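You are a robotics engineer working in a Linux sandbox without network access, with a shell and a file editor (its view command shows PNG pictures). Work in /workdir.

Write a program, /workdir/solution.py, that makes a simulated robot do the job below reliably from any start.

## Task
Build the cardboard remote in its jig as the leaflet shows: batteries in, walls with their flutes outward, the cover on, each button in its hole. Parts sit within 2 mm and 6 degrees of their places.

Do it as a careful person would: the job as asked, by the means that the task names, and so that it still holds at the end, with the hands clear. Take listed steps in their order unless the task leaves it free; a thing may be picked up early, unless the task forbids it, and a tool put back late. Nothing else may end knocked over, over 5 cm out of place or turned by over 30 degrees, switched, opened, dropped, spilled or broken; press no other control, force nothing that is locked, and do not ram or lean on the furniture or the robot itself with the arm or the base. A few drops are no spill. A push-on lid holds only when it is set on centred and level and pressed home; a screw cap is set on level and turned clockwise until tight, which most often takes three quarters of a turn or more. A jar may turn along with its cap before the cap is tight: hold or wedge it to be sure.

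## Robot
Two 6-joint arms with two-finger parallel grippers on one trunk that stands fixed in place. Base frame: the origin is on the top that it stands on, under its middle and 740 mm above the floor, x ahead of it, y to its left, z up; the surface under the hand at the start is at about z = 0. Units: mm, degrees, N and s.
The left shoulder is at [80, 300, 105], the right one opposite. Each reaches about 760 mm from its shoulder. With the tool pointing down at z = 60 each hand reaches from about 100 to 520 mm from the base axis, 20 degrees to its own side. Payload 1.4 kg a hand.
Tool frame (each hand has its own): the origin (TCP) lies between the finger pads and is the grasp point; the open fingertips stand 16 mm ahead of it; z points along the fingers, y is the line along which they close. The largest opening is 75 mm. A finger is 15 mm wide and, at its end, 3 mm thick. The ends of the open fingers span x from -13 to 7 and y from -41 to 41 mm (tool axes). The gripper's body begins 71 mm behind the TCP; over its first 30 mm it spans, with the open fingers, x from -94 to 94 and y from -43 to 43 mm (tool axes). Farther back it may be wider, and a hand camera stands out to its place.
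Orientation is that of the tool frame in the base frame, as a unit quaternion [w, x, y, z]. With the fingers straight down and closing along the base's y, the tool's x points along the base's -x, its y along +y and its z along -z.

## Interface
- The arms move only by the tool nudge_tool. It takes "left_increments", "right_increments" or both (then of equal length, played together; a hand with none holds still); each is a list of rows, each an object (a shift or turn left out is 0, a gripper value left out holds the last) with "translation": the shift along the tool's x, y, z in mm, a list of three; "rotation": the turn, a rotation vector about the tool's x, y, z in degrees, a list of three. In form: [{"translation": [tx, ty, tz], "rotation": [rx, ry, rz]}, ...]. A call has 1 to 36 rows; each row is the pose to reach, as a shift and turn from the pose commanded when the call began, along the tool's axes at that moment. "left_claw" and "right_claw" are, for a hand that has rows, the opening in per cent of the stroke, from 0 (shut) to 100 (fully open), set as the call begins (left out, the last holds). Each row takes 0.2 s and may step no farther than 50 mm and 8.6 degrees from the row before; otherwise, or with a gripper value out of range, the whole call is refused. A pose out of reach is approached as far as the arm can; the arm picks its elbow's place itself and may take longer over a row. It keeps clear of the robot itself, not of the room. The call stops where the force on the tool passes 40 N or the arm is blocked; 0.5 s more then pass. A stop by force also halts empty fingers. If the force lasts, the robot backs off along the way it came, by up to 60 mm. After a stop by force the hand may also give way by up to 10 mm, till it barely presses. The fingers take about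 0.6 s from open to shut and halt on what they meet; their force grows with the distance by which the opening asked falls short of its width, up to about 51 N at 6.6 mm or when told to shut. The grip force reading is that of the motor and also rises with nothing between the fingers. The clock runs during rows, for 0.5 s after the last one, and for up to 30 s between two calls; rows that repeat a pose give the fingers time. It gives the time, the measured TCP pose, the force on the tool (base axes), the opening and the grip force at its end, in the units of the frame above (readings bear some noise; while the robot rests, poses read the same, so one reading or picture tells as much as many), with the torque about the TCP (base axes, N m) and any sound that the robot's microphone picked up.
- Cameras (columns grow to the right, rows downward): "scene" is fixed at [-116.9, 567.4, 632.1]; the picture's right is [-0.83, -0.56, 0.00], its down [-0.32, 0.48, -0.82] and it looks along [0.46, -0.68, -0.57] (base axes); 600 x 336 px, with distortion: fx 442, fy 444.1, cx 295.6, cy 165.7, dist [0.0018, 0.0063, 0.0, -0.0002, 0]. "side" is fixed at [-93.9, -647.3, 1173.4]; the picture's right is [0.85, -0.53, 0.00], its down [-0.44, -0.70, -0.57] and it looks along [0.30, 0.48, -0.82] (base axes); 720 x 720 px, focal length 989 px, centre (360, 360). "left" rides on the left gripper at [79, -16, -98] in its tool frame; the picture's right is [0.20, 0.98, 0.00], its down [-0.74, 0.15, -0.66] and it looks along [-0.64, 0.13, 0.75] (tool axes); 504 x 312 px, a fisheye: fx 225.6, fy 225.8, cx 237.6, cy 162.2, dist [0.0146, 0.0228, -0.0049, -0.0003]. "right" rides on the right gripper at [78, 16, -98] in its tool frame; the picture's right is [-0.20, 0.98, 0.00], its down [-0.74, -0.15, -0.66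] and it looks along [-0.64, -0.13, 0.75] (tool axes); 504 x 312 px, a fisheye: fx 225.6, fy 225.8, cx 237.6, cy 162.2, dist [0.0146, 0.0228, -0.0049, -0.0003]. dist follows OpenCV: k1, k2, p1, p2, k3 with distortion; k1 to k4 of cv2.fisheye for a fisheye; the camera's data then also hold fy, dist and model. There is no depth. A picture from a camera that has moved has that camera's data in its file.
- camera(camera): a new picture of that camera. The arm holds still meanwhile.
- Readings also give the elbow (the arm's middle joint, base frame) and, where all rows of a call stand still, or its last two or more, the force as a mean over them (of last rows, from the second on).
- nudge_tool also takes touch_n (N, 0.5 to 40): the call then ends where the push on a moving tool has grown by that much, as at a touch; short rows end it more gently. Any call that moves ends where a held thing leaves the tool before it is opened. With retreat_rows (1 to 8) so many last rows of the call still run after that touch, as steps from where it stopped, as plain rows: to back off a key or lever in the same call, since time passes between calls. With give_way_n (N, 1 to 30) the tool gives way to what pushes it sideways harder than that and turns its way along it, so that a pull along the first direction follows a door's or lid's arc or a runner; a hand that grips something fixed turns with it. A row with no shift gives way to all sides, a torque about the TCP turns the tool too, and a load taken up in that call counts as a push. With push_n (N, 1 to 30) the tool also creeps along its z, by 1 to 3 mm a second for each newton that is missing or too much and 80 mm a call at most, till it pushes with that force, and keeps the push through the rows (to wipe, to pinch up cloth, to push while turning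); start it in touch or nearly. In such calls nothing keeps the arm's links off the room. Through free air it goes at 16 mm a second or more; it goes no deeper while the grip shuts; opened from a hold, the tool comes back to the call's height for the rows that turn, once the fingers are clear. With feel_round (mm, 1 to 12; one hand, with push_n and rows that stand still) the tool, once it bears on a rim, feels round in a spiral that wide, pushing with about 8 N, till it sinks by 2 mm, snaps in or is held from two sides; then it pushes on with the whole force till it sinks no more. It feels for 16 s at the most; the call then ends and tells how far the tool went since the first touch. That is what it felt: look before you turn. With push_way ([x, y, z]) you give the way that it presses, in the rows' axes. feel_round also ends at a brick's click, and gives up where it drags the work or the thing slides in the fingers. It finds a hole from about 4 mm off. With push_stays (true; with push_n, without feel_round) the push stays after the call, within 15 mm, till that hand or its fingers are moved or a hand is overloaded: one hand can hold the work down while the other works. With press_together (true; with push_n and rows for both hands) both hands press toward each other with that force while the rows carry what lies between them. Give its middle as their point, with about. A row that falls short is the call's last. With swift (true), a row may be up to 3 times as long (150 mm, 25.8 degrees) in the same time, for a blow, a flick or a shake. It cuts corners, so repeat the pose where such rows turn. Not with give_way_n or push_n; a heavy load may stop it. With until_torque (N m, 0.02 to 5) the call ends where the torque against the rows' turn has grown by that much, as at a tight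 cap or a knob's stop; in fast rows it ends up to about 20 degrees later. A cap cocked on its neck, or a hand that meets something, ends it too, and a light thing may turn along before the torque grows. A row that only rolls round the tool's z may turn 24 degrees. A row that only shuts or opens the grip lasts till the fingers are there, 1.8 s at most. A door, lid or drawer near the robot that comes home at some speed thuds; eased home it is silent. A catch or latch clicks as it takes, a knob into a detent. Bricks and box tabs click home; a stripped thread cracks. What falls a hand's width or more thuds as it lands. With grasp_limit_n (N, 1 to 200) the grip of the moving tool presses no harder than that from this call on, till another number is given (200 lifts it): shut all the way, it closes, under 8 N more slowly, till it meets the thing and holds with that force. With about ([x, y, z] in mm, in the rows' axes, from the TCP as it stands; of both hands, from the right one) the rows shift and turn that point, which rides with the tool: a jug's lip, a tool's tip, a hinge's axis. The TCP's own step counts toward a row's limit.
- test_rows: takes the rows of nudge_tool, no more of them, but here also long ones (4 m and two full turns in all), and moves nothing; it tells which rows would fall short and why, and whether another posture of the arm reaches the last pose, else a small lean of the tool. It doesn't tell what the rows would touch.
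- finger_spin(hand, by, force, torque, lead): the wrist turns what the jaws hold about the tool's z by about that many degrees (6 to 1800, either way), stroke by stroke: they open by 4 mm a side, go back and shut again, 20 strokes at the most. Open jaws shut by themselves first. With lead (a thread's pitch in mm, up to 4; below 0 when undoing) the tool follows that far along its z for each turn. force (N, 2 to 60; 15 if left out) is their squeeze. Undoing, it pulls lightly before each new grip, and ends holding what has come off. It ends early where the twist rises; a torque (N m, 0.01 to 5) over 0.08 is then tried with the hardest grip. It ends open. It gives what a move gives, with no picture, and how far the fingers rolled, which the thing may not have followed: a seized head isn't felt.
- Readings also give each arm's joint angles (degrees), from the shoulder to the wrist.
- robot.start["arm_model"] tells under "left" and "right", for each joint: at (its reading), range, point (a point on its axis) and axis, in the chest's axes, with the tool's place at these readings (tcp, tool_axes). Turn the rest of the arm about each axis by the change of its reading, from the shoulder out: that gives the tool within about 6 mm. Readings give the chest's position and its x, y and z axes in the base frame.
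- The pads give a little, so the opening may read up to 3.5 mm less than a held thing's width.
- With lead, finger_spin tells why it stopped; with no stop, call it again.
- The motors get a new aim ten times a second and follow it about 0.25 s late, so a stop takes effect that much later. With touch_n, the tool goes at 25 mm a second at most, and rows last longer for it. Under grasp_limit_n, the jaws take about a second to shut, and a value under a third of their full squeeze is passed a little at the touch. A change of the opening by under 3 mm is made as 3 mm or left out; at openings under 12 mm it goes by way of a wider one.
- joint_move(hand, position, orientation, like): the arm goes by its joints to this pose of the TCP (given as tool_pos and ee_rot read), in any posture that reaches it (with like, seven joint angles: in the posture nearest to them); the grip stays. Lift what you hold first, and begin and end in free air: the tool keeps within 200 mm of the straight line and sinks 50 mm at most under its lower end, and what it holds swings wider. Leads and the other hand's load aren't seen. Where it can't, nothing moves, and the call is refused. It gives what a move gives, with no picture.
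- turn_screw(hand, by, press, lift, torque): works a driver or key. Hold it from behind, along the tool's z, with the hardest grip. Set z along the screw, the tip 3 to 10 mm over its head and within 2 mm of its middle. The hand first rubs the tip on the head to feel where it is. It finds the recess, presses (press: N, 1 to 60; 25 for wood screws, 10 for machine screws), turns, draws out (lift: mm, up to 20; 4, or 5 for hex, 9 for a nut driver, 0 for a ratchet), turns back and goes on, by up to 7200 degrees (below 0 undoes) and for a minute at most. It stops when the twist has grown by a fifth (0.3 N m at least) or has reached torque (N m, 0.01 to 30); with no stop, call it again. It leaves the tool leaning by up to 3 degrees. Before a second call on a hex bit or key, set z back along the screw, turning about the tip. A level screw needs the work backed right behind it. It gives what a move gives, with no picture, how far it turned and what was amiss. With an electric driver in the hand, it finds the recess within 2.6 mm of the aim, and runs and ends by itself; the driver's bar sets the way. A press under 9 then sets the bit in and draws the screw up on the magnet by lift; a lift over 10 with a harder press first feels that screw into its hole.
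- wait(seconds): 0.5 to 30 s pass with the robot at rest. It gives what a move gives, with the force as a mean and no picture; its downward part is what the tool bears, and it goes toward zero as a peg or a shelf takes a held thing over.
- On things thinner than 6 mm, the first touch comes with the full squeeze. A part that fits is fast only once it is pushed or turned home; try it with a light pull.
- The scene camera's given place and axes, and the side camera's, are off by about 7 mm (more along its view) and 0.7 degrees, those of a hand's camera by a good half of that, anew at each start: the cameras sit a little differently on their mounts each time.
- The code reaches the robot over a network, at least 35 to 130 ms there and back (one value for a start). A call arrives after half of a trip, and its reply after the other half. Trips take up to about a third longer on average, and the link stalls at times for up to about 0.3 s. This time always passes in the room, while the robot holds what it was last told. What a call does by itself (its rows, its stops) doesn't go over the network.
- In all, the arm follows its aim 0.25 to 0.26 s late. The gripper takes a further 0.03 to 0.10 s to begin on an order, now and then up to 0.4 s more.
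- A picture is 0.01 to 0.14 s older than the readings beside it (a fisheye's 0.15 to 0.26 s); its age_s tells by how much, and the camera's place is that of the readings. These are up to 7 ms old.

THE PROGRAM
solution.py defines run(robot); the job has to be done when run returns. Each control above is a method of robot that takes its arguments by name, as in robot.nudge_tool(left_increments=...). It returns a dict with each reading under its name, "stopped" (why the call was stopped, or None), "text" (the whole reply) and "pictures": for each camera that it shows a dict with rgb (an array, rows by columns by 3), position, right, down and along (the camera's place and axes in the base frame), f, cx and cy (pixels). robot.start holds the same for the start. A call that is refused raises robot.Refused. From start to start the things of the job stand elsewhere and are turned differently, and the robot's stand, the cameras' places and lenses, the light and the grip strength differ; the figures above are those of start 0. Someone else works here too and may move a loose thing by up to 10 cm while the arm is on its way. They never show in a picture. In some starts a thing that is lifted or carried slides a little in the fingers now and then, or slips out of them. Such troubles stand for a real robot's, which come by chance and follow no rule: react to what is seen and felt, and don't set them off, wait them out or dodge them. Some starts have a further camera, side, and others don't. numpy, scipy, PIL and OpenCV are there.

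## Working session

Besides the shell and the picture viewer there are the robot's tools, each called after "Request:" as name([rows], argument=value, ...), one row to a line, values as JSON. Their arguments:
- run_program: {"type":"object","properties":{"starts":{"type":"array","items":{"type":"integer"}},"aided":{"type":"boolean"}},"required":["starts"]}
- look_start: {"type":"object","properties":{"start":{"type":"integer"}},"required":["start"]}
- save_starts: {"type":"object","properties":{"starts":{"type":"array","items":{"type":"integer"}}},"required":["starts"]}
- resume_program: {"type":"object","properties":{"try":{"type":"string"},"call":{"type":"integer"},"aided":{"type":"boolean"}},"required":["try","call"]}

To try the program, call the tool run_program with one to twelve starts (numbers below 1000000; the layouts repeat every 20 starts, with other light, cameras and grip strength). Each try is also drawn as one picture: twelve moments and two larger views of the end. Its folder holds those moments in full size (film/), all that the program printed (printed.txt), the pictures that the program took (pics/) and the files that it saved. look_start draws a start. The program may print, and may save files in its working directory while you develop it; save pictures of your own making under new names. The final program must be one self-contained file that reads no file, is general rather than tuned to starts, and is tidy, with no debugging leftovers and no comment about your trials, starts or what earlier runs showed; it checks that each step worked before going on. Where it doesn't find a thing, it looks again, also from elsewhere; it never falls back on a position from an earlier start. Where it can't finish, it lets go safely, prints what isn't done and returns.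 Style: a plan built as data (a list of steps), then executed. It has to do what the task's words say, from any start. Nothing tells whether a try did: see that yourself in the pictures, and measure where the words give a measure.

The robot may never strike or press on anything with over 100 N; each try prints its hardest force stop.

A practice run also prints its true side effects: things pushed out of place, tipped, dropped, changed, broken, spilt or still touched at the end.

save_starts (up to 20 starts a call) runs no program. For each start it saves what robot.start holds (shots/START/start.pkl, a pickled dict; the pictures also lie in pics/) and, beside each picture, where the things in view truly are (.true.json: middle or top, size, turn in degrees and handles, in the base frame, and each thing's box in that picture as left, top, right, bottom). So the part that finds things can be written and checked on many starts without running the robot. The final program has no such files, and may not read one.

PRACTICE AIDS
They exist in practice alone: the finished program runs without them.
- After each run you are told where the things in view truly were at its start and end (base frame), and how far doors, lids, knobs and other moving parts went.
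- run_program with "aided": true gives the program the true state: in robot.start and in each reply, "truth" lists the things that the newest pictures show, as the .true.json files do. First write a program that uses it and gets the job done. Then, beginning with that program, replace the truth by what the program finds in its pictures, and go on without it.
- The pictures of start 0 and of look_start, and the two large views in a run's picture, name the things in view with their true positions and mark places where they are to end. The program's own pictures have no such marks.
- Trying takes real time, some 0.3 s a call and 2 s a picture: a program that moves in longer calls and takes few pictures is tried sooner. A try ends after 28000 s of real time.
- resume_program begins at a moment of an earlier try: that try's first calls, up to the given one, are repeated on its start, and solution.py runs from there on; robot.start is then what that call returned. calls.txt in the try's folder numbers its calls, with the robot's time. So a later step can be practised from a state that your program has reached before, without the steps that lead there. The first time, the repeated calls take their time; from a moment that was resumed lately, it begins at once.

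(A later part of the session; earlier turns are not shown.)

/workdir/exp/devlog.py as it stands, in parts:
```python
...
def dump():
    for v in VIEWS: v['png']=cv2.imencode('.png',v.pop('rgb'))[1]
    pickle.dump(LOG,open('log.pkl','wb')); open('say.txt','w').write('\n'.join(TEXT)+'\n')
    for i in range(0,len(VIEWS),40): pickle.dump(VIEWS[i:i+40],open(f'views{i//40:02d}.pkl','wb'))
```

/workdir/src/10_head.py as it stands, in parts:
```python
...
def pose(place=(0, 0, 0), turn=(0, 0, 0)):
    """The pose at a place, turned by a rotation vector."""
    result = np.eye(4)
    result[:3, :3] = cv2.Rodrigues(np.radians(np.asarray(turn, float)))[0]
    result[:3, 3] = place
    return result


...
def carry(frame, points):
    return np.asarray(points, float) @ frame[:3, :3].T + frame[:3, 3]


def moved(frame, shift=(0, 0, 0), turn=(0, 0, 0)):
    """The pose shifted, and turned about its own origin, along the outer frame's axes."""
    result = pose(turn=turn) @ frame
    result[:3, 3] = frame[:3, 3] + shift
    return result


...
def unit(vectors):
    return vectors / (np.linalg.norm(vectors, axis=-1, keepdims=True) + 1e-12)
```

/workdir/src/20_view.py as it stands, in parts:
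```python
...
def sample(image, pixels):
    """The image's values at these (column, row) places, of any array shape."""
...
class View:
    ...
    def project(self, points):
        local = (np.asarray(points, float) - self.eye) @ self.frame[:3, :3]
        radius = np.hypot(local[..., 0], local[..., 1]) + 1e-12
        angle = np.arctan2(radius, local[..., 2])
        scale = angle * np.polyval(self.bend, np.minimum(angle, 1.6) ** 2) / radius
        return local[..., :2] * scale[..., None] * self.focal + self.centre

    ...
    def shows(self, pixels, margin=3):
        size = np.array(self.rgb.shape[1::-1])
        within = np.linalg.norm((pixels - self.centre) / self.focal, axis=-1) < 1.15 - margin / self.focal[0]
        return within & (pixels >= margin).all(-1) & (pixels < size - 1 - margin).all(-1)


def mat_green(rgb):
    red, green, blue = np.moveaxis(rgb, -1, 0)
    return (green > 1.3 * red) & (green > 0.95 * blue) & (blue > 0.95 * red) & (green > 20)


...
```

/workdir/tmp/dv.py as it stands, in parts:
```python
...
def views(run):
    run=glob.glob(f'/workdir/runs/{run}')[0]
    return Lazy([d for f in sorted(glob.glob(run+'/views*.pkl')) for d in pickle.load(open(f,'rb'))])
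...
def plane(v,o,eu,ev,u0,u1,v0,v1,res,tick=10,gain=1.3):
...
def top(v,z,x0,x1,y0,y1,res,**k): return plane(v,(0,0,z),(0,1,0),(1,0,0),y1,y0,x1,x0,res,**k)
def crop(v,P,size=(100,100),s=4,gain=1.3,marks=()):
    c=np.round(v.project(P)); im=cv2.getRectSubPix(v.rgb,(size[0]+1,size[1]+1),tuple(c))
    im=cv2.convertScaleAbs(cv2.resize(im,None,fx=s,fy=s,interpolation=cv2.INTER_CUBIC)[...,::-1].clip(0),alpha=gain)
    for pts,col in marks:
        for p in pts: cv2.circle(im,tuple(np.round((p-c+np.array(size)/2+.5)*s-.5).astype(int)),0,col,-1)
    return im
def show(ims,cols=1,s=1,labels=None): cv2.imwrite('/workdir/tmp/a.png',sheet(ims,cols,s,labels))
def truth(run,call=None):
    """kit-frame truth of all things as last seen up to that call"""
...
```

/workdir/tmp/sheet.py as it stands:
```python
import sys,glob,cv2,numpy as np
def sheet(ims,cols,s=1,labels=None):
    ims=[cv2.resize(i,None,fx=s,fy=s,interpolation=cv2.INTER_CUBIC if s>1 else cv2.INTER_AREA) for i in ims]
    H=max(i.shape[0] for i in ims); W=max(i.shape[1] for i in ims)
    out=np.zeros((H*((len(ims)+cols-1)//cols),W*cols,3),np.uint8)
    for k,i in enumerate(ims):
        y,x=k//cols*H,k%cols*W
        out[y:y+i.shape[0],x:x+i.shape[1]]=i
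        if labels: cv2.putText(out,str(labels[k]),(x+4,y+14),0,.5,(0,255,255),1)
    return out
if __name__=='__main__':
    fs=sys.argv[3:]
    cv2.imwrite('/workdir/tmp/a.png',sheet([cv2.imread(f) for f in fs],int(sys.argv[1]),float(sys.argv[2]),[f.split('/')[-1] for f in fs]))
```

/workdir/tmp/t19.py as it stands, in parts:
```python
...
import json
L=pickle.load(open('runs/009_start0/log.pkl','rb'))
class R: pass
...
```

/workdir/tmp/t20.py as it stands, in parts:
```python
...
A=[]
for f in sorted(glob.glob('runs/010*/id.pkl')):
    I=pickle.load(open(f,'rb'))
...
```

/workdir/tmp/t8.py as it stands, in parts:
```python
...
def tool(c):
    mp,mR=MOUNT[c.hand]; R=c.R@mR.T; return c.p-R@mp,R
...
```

View /workdir/tmp/a.png

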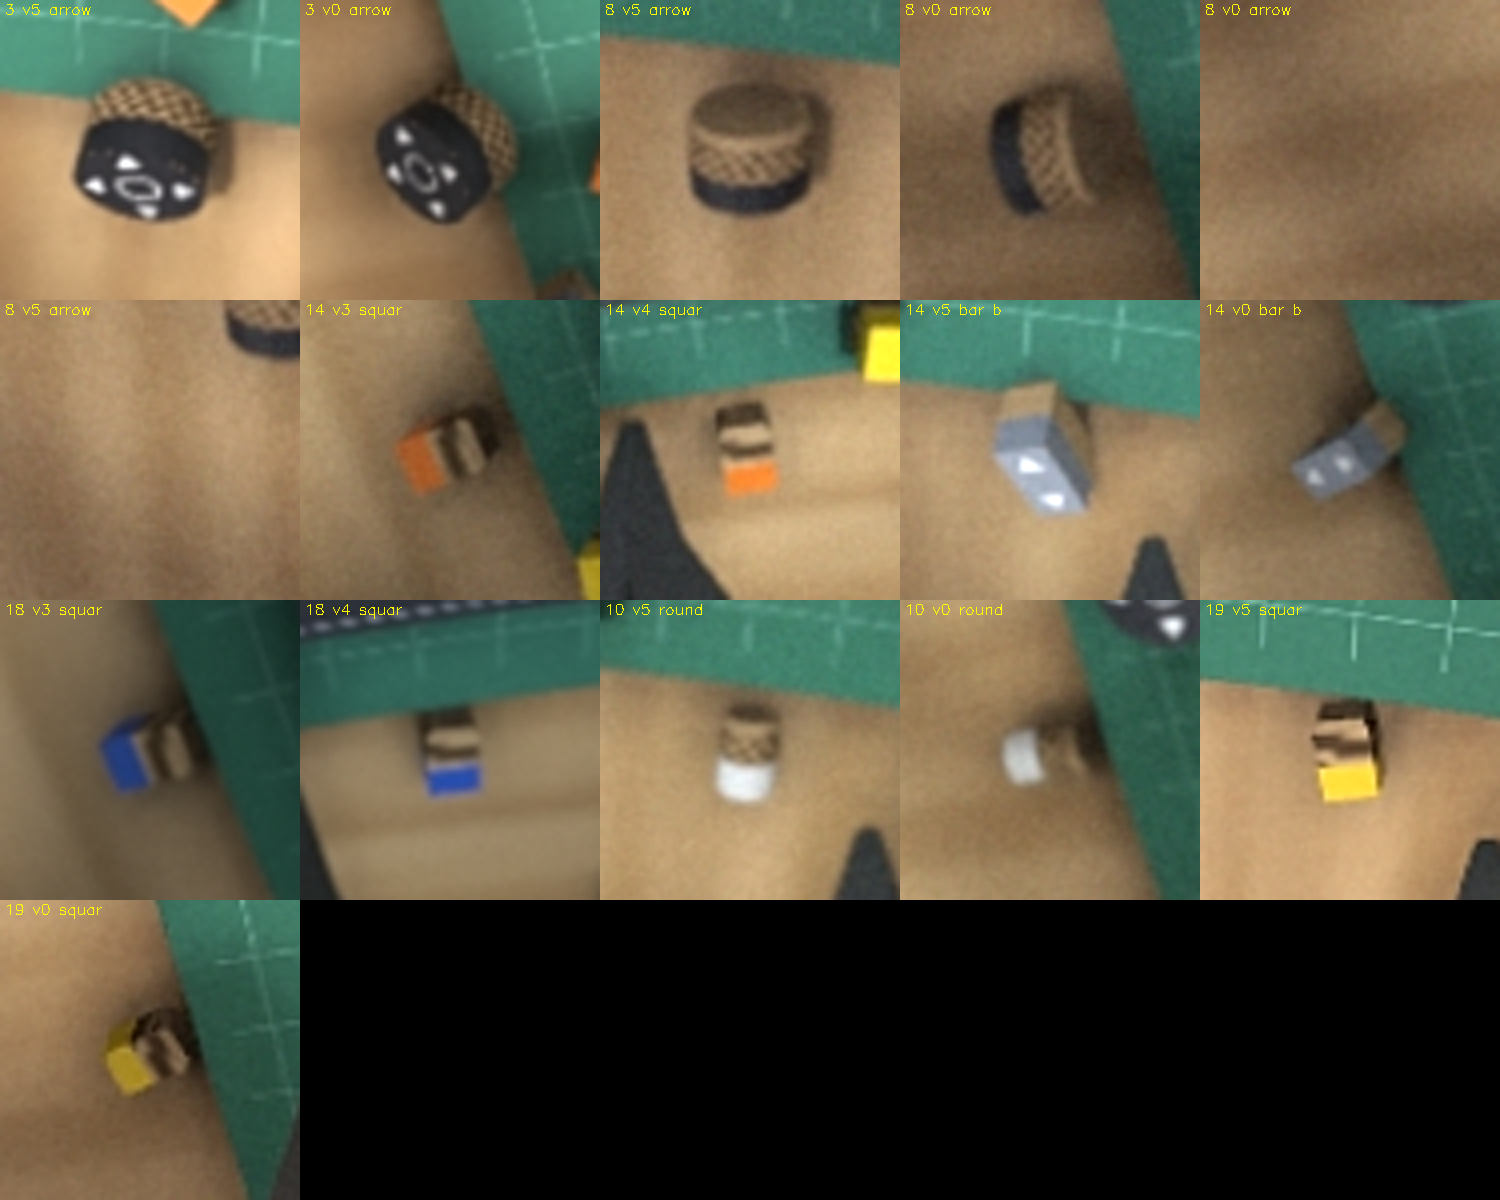

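```bash
cd /workdir && cat > tmp/col.py <<'E'
from dv import *
S=[]
def add(name,v,P,ref,run):
    P=np.atleast_2d(np.array(P,float)); u=v.project(P); ok=v.shows(u,5)&(sample(v.clear,u)>.99)&(np.linalg.norm(P-v.eye,axis=1)<260)
    for c in sample(v.soft,u[ok]) if ok.any() else []: S.append((name,run,v.hand,c,ref))
for R in sorted(glob.glob('runs/009*')+glob.glob('runs/010*')):
    run=R.split('/')[1]; C=views(run); T=truth(run,16)+[t for t in truth(run,36) if 'button' in t['name'] and t['p'][1]>-100]
    for i in range(12):
        v=C[i]
        if run=='009_start0' and i<6: v.frame=moved(v.frame,(20,0,0))
        v.soft=cv2.GaussianBlur(v.rgb,(0,0),.7); ref=np.median(v.soft[mat_green(v.soft)],0)
        for t in T:
            if 'button' in t['name'] and t['tilt']<3:
                F=pose(t['p'],(0,0,t['yaw'])); k=t['name'].split()[0]
                add(k,v,carry(F,{'square':[(0,0,10)],'round':[(5,0,10),(-5,0,10)],'arrow':[(7.5,7.5,10),(-7.5,-7.5,10)],'bar':[(0,0,10)]}[k]),ref,run)
                for a in range(0,360,90):
                    n=pose(turn=(0,0,t['yaw']+a))[:3,0]; r={'square':6.5,'round':7,'arrow':15,'bar':13 if a%180==0 else 6}[k]; p=t['p']+n*r+(0,0,6)
                    if unit(v.eye-p)@n>.55: add(k+'_side',v,p,ref,run)
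        add('cover',v,[(65,-183,24.3),(65,-245,24.3),(45,-270,24.3)],ref,run); add('pad',v,[(0,0,21),(0,-60,21)],ref,run); add('plate',v,[(10,70,14.5),(-10,70,14.5)],ref,run)
        add('batt',v,[(-65,175,16),(-113,175,16)],ref,run); add('silver',v,[(-65,152,18),(-113,152,18)],ref,run)
        add('table',v,[(0,-420,0),(180,-340,0),(-200,0,0),(0,400,0),(170,300,0)],ref,run); add('mat',v,[(-140,-200,8),(100,0,8),(-140,200,8),(100,300,8),(-130,-320,8),(80,-80,8)],ref,run)
        for p,n in(((60,235,24),(-1,0,0)),((-5,235,24),(1,0,0)),((-85,250,24),(0,1,0)),((-85,310,24),(0,-1,0))):
            c=unit(v.eye-p)@n
            if c>.4: add('wallred',v,np.array(p)+2*np.array(n),ref,run)
            if c<-.4: add('flute',v,np.array(p)-2*np.array(n),ref,run)
        if i in(0,6): print(run,v.hand,ref)
pickle.dump(S,open('tmp/col.pkl','wb'))
im=np.full((900,1700,3),235,np.uint8)
for n,run,h,c,ref in S:
    l=np.log((c+4)/(ref+4)*np.array([60,130,105])/100); a,b,y=l[0]-l[1],l[2]-l[1],l.max()
    col=tuple(int(x) for x in c[::-1]); cv2.putText(im,n[0] if '_' not in n else n[0].upper(),(int(350+a*280),int(350-b*280)),0,.35,col)
    cv2.putText(im,n[0] if '_' not in n else n[0].upper(),(int(1200+a*280),int(350-y*280)),0,.35,col)
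for a in np.arange(-1,2.1,.5):
    for b in np.arange(-2,1.1,.5):
        for o in(350,1200): cv2.circle(im,(int(o+a*280),int(350-b*280)),2,(0,0,0),-1); cv2.putText(im,f'{a},{b}',(int(o+a*280)+3,int(350-b*280)),0,.3,(0,0,0))
cv2.imwrite('tmp/a.png',im)
for k in sorted({s[0] for s in S}):
    l=np.array([np.log((c+4)/(ref+4)*np.array([60,130,105])/100) for n,_,_,c,ref in S if n==k]); f=np.c_[l[:,0]-l[:,1],l[:,2]-l[:,1],l.max(1)]
    print(k,len(l),np.percentile(f,5,0),np.median(f,0),np.percentile(f,95,0))
E
python tmp/col.py
```

```text
009_start0 right [ 63.32 115.86  91.21]
009_start0 left [ 56.73 107.51  88.54]
009_start2 right [48.21 95.41 76.76]
009_start2 left [ 52.61 102.5   83.75]
009_start9 right [ 69.09 134.15 110.91]
009_start9 left [ 62.99 121.3  104.09]
010_start10 right [ 65.33 126.41 105.64]
010_start10 left [ 71.16 125.52 102.65]
010_start14 right [ 60.74 118.78 102.28]
010_start14 left [ 64.23 120.22 103.38]
010_start18 right [ 49.02 100.45  87.9 ]
010_start18 left [46.25 87.06 72.95]
010_start19 right [ 61.04 114.41  95.54]
010_start19 left [ 67.26 126.57 105.69]
010_start3 right [ 76.56 141.74 118.35]
010_start3 left [ 66.9  123.58 105.26]
010_start8 right [ 55.61 105.14  90.92]
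010_start8 left [ 64.6  121.77 104.13]
arrow 36 [-0.21 -0.   -0.88] [-0.17  0.03 -0.39] [-0.15  0.05 -0.18]
arrow_side 2 [-0.43 -0.12 -1.69] [-0.39 -0.1  -1.63] [-0.36 -0.07 -1.57]
bar 64 [-0.23  0.03  0.18] [-0.2   0.03  0.64] [-0.19  0.04  0.74]
bar_side 26 [-0.34 -0.05 -0.41] [-0.28 -0.02 -0.25] [-0.25  0.01 -0.07]
batt 63 [-0.83  0.37  0.32] [-0.73  0.42  0.63] [-0.57  0.45  0.74]
cover 74 [-0.24 -0.   -0.85] [-0.2   0.03 -0.34] [-0.16  0.04 -0.19]
flute 27 [-0.   -0.43 -0.73] [ 0.03 -0.38 -0.44] [ 0.07 -0.35 -0.25]
mat 70 [-0.83 -0.24 -0.18] [-0.8  -0.22  0.3 ] [-0.71 -0.19  0.4 ]
pad 27 [ 0.77 -0.04  0.49] [ 0.85 -0.03  0.55] [ 0.88 -0.    0.6 ]
plate 26 [-0.16 -0.02  0.36] [-0.15 -0.01  0.83] [-0.13 -0.    0.89]
round 126 [-0.19 -0.1   0.37] [ 0.57 -0.05  0.62] [ 0.85 -0.03  1.06]
round_side 21 [-0.26 -0.23 -0.43] [ 0.91 -0.18 -0.21] [ 1.16 -0.11  0.09]
silver 61 [-0.22 -0.03  0.71] [-0.2  -0.01  0.84] [-0.18  0.01  0.99]
square 133 [-1.07 -1.52  0.37] [-0.69 -0.61  0.76] [0.45 0.65 0.9 ]
square_side 48 [-1.31 -1.66 -0.44] [-0.99 -0.74 -0.17] [0.48 0.66 0.07]
table 39 [-0.02 -0.41  0.27] [ 0.   -0.37  0.54] [ 0.04 -0.29  0.7 ]
wallred 3 [ 0.73 -0.27 -0.5 ] [ 1.   -0.26 -0.22] [ 1.03 -0.22 -0.09]
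```

View /workdir/tmp/a.png

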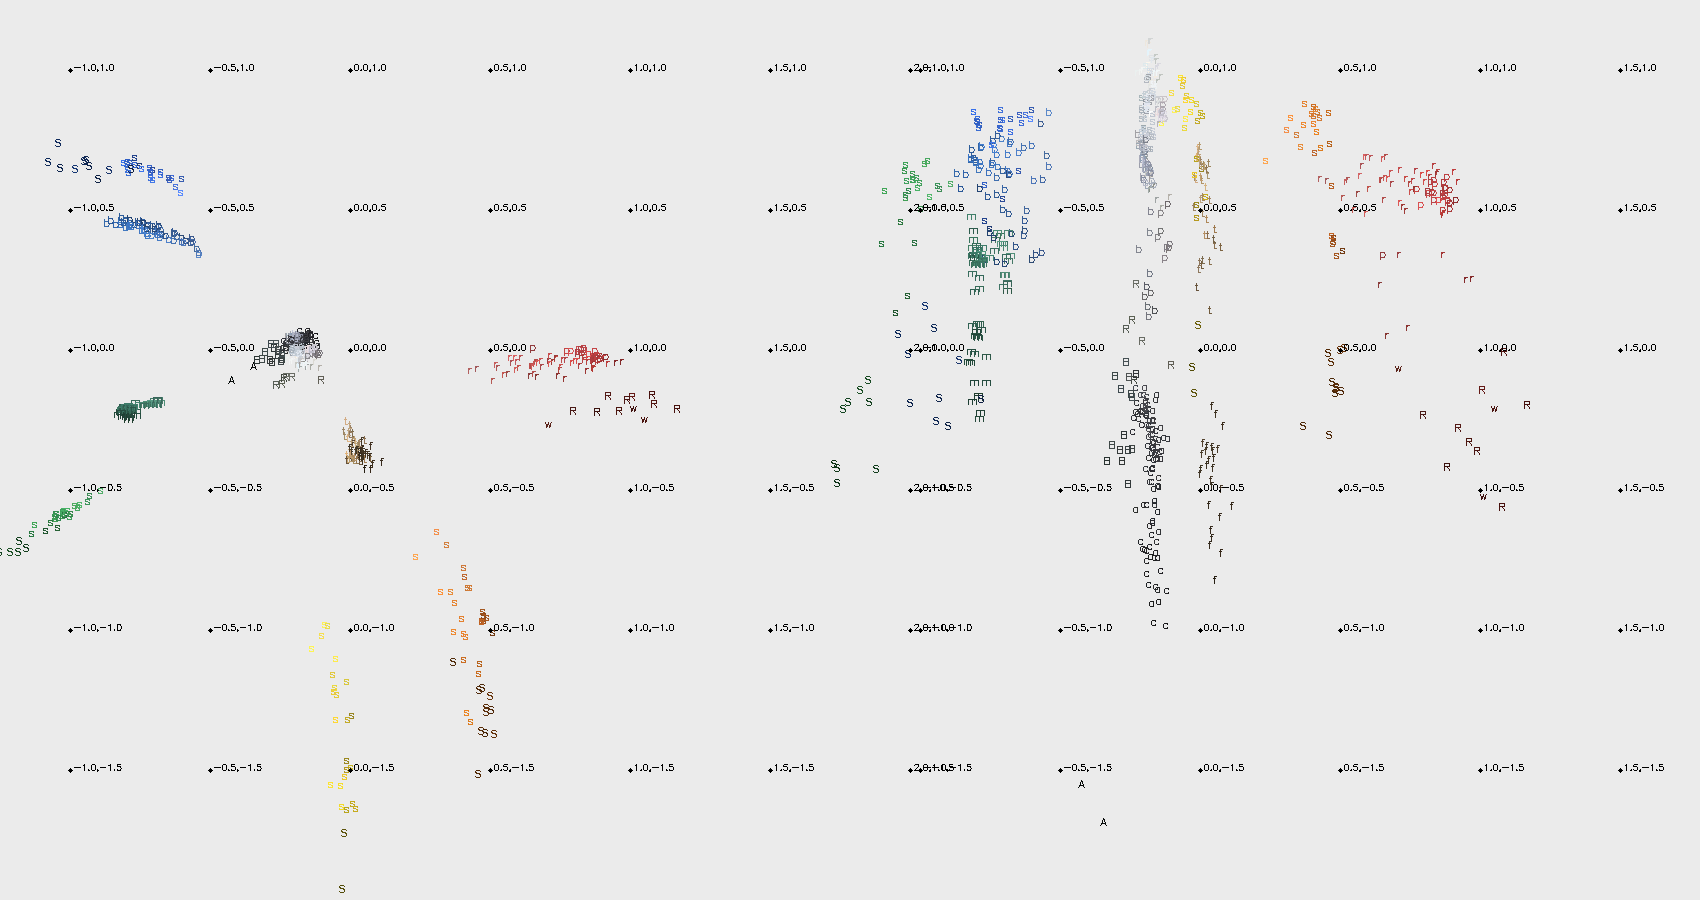

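```bash
cd /workdir && cat > tmp/t22.py <<'E'
from dv import *
C=views('009_start9'); T=truth('009_start9',36)
ims=[]
for i,name in((81,'arrow'),(90,'round'),(118,'square'),(145,'bar')):
    v=C[i]; t=min([t for t in T if name in t['name']],key=lambda t:np.linalg.norm(t['p']-v.tool[:3,3]))
    F=pose(t['p'],(0,0,t['yaw']))
    ims.append(plane(v,carry(F,(0,0,10)),F[:3,0],F[:3,1],-18,18,18,-18,.1,tick=5,gain=1.2))
    e=unit((v.eye-t['p'])*(1,1,0)); k=np.argmax([e@a for a in(F[:3,0],F[:3,1],-F[:3,0],-F[:3,1])]); n=(F[:3,0],F[:3,1],-F[:3,0],-F[:3,1])[k]
    r={'arrow':15,'round':7,'square':6.5,'bar':13}[name]
    ims.append(plane(C[i+1],t['p']+n*r,np.cross((0,0,1),n),(0,0,1),-18,18,18,-18,.1,tick=5,gain=2.5))
    ims.append(crop(C[i+4],carry(C[i+4].tool,(0,0,20)),(71,71),5,1.6))
    ims.append(crop(C[i+8],carry(C[i+6].tool,(0,0,15)),(71,71),5,1.3))
ims.append(top(C[12],16,-92,-38,143,197,.15,tick=5)); ims.append(top(C[6],32,-112,-58,223,277,.15,tick=5)); ims.append(crop(C[61],(-85,310,25),(71,71),5,1.6)); ims.append(crop(C[16],(10,70,25),(71,71),5,1.3))
show(ims,4)
E
python tmp/t22.py
```

```text
(no output)
```

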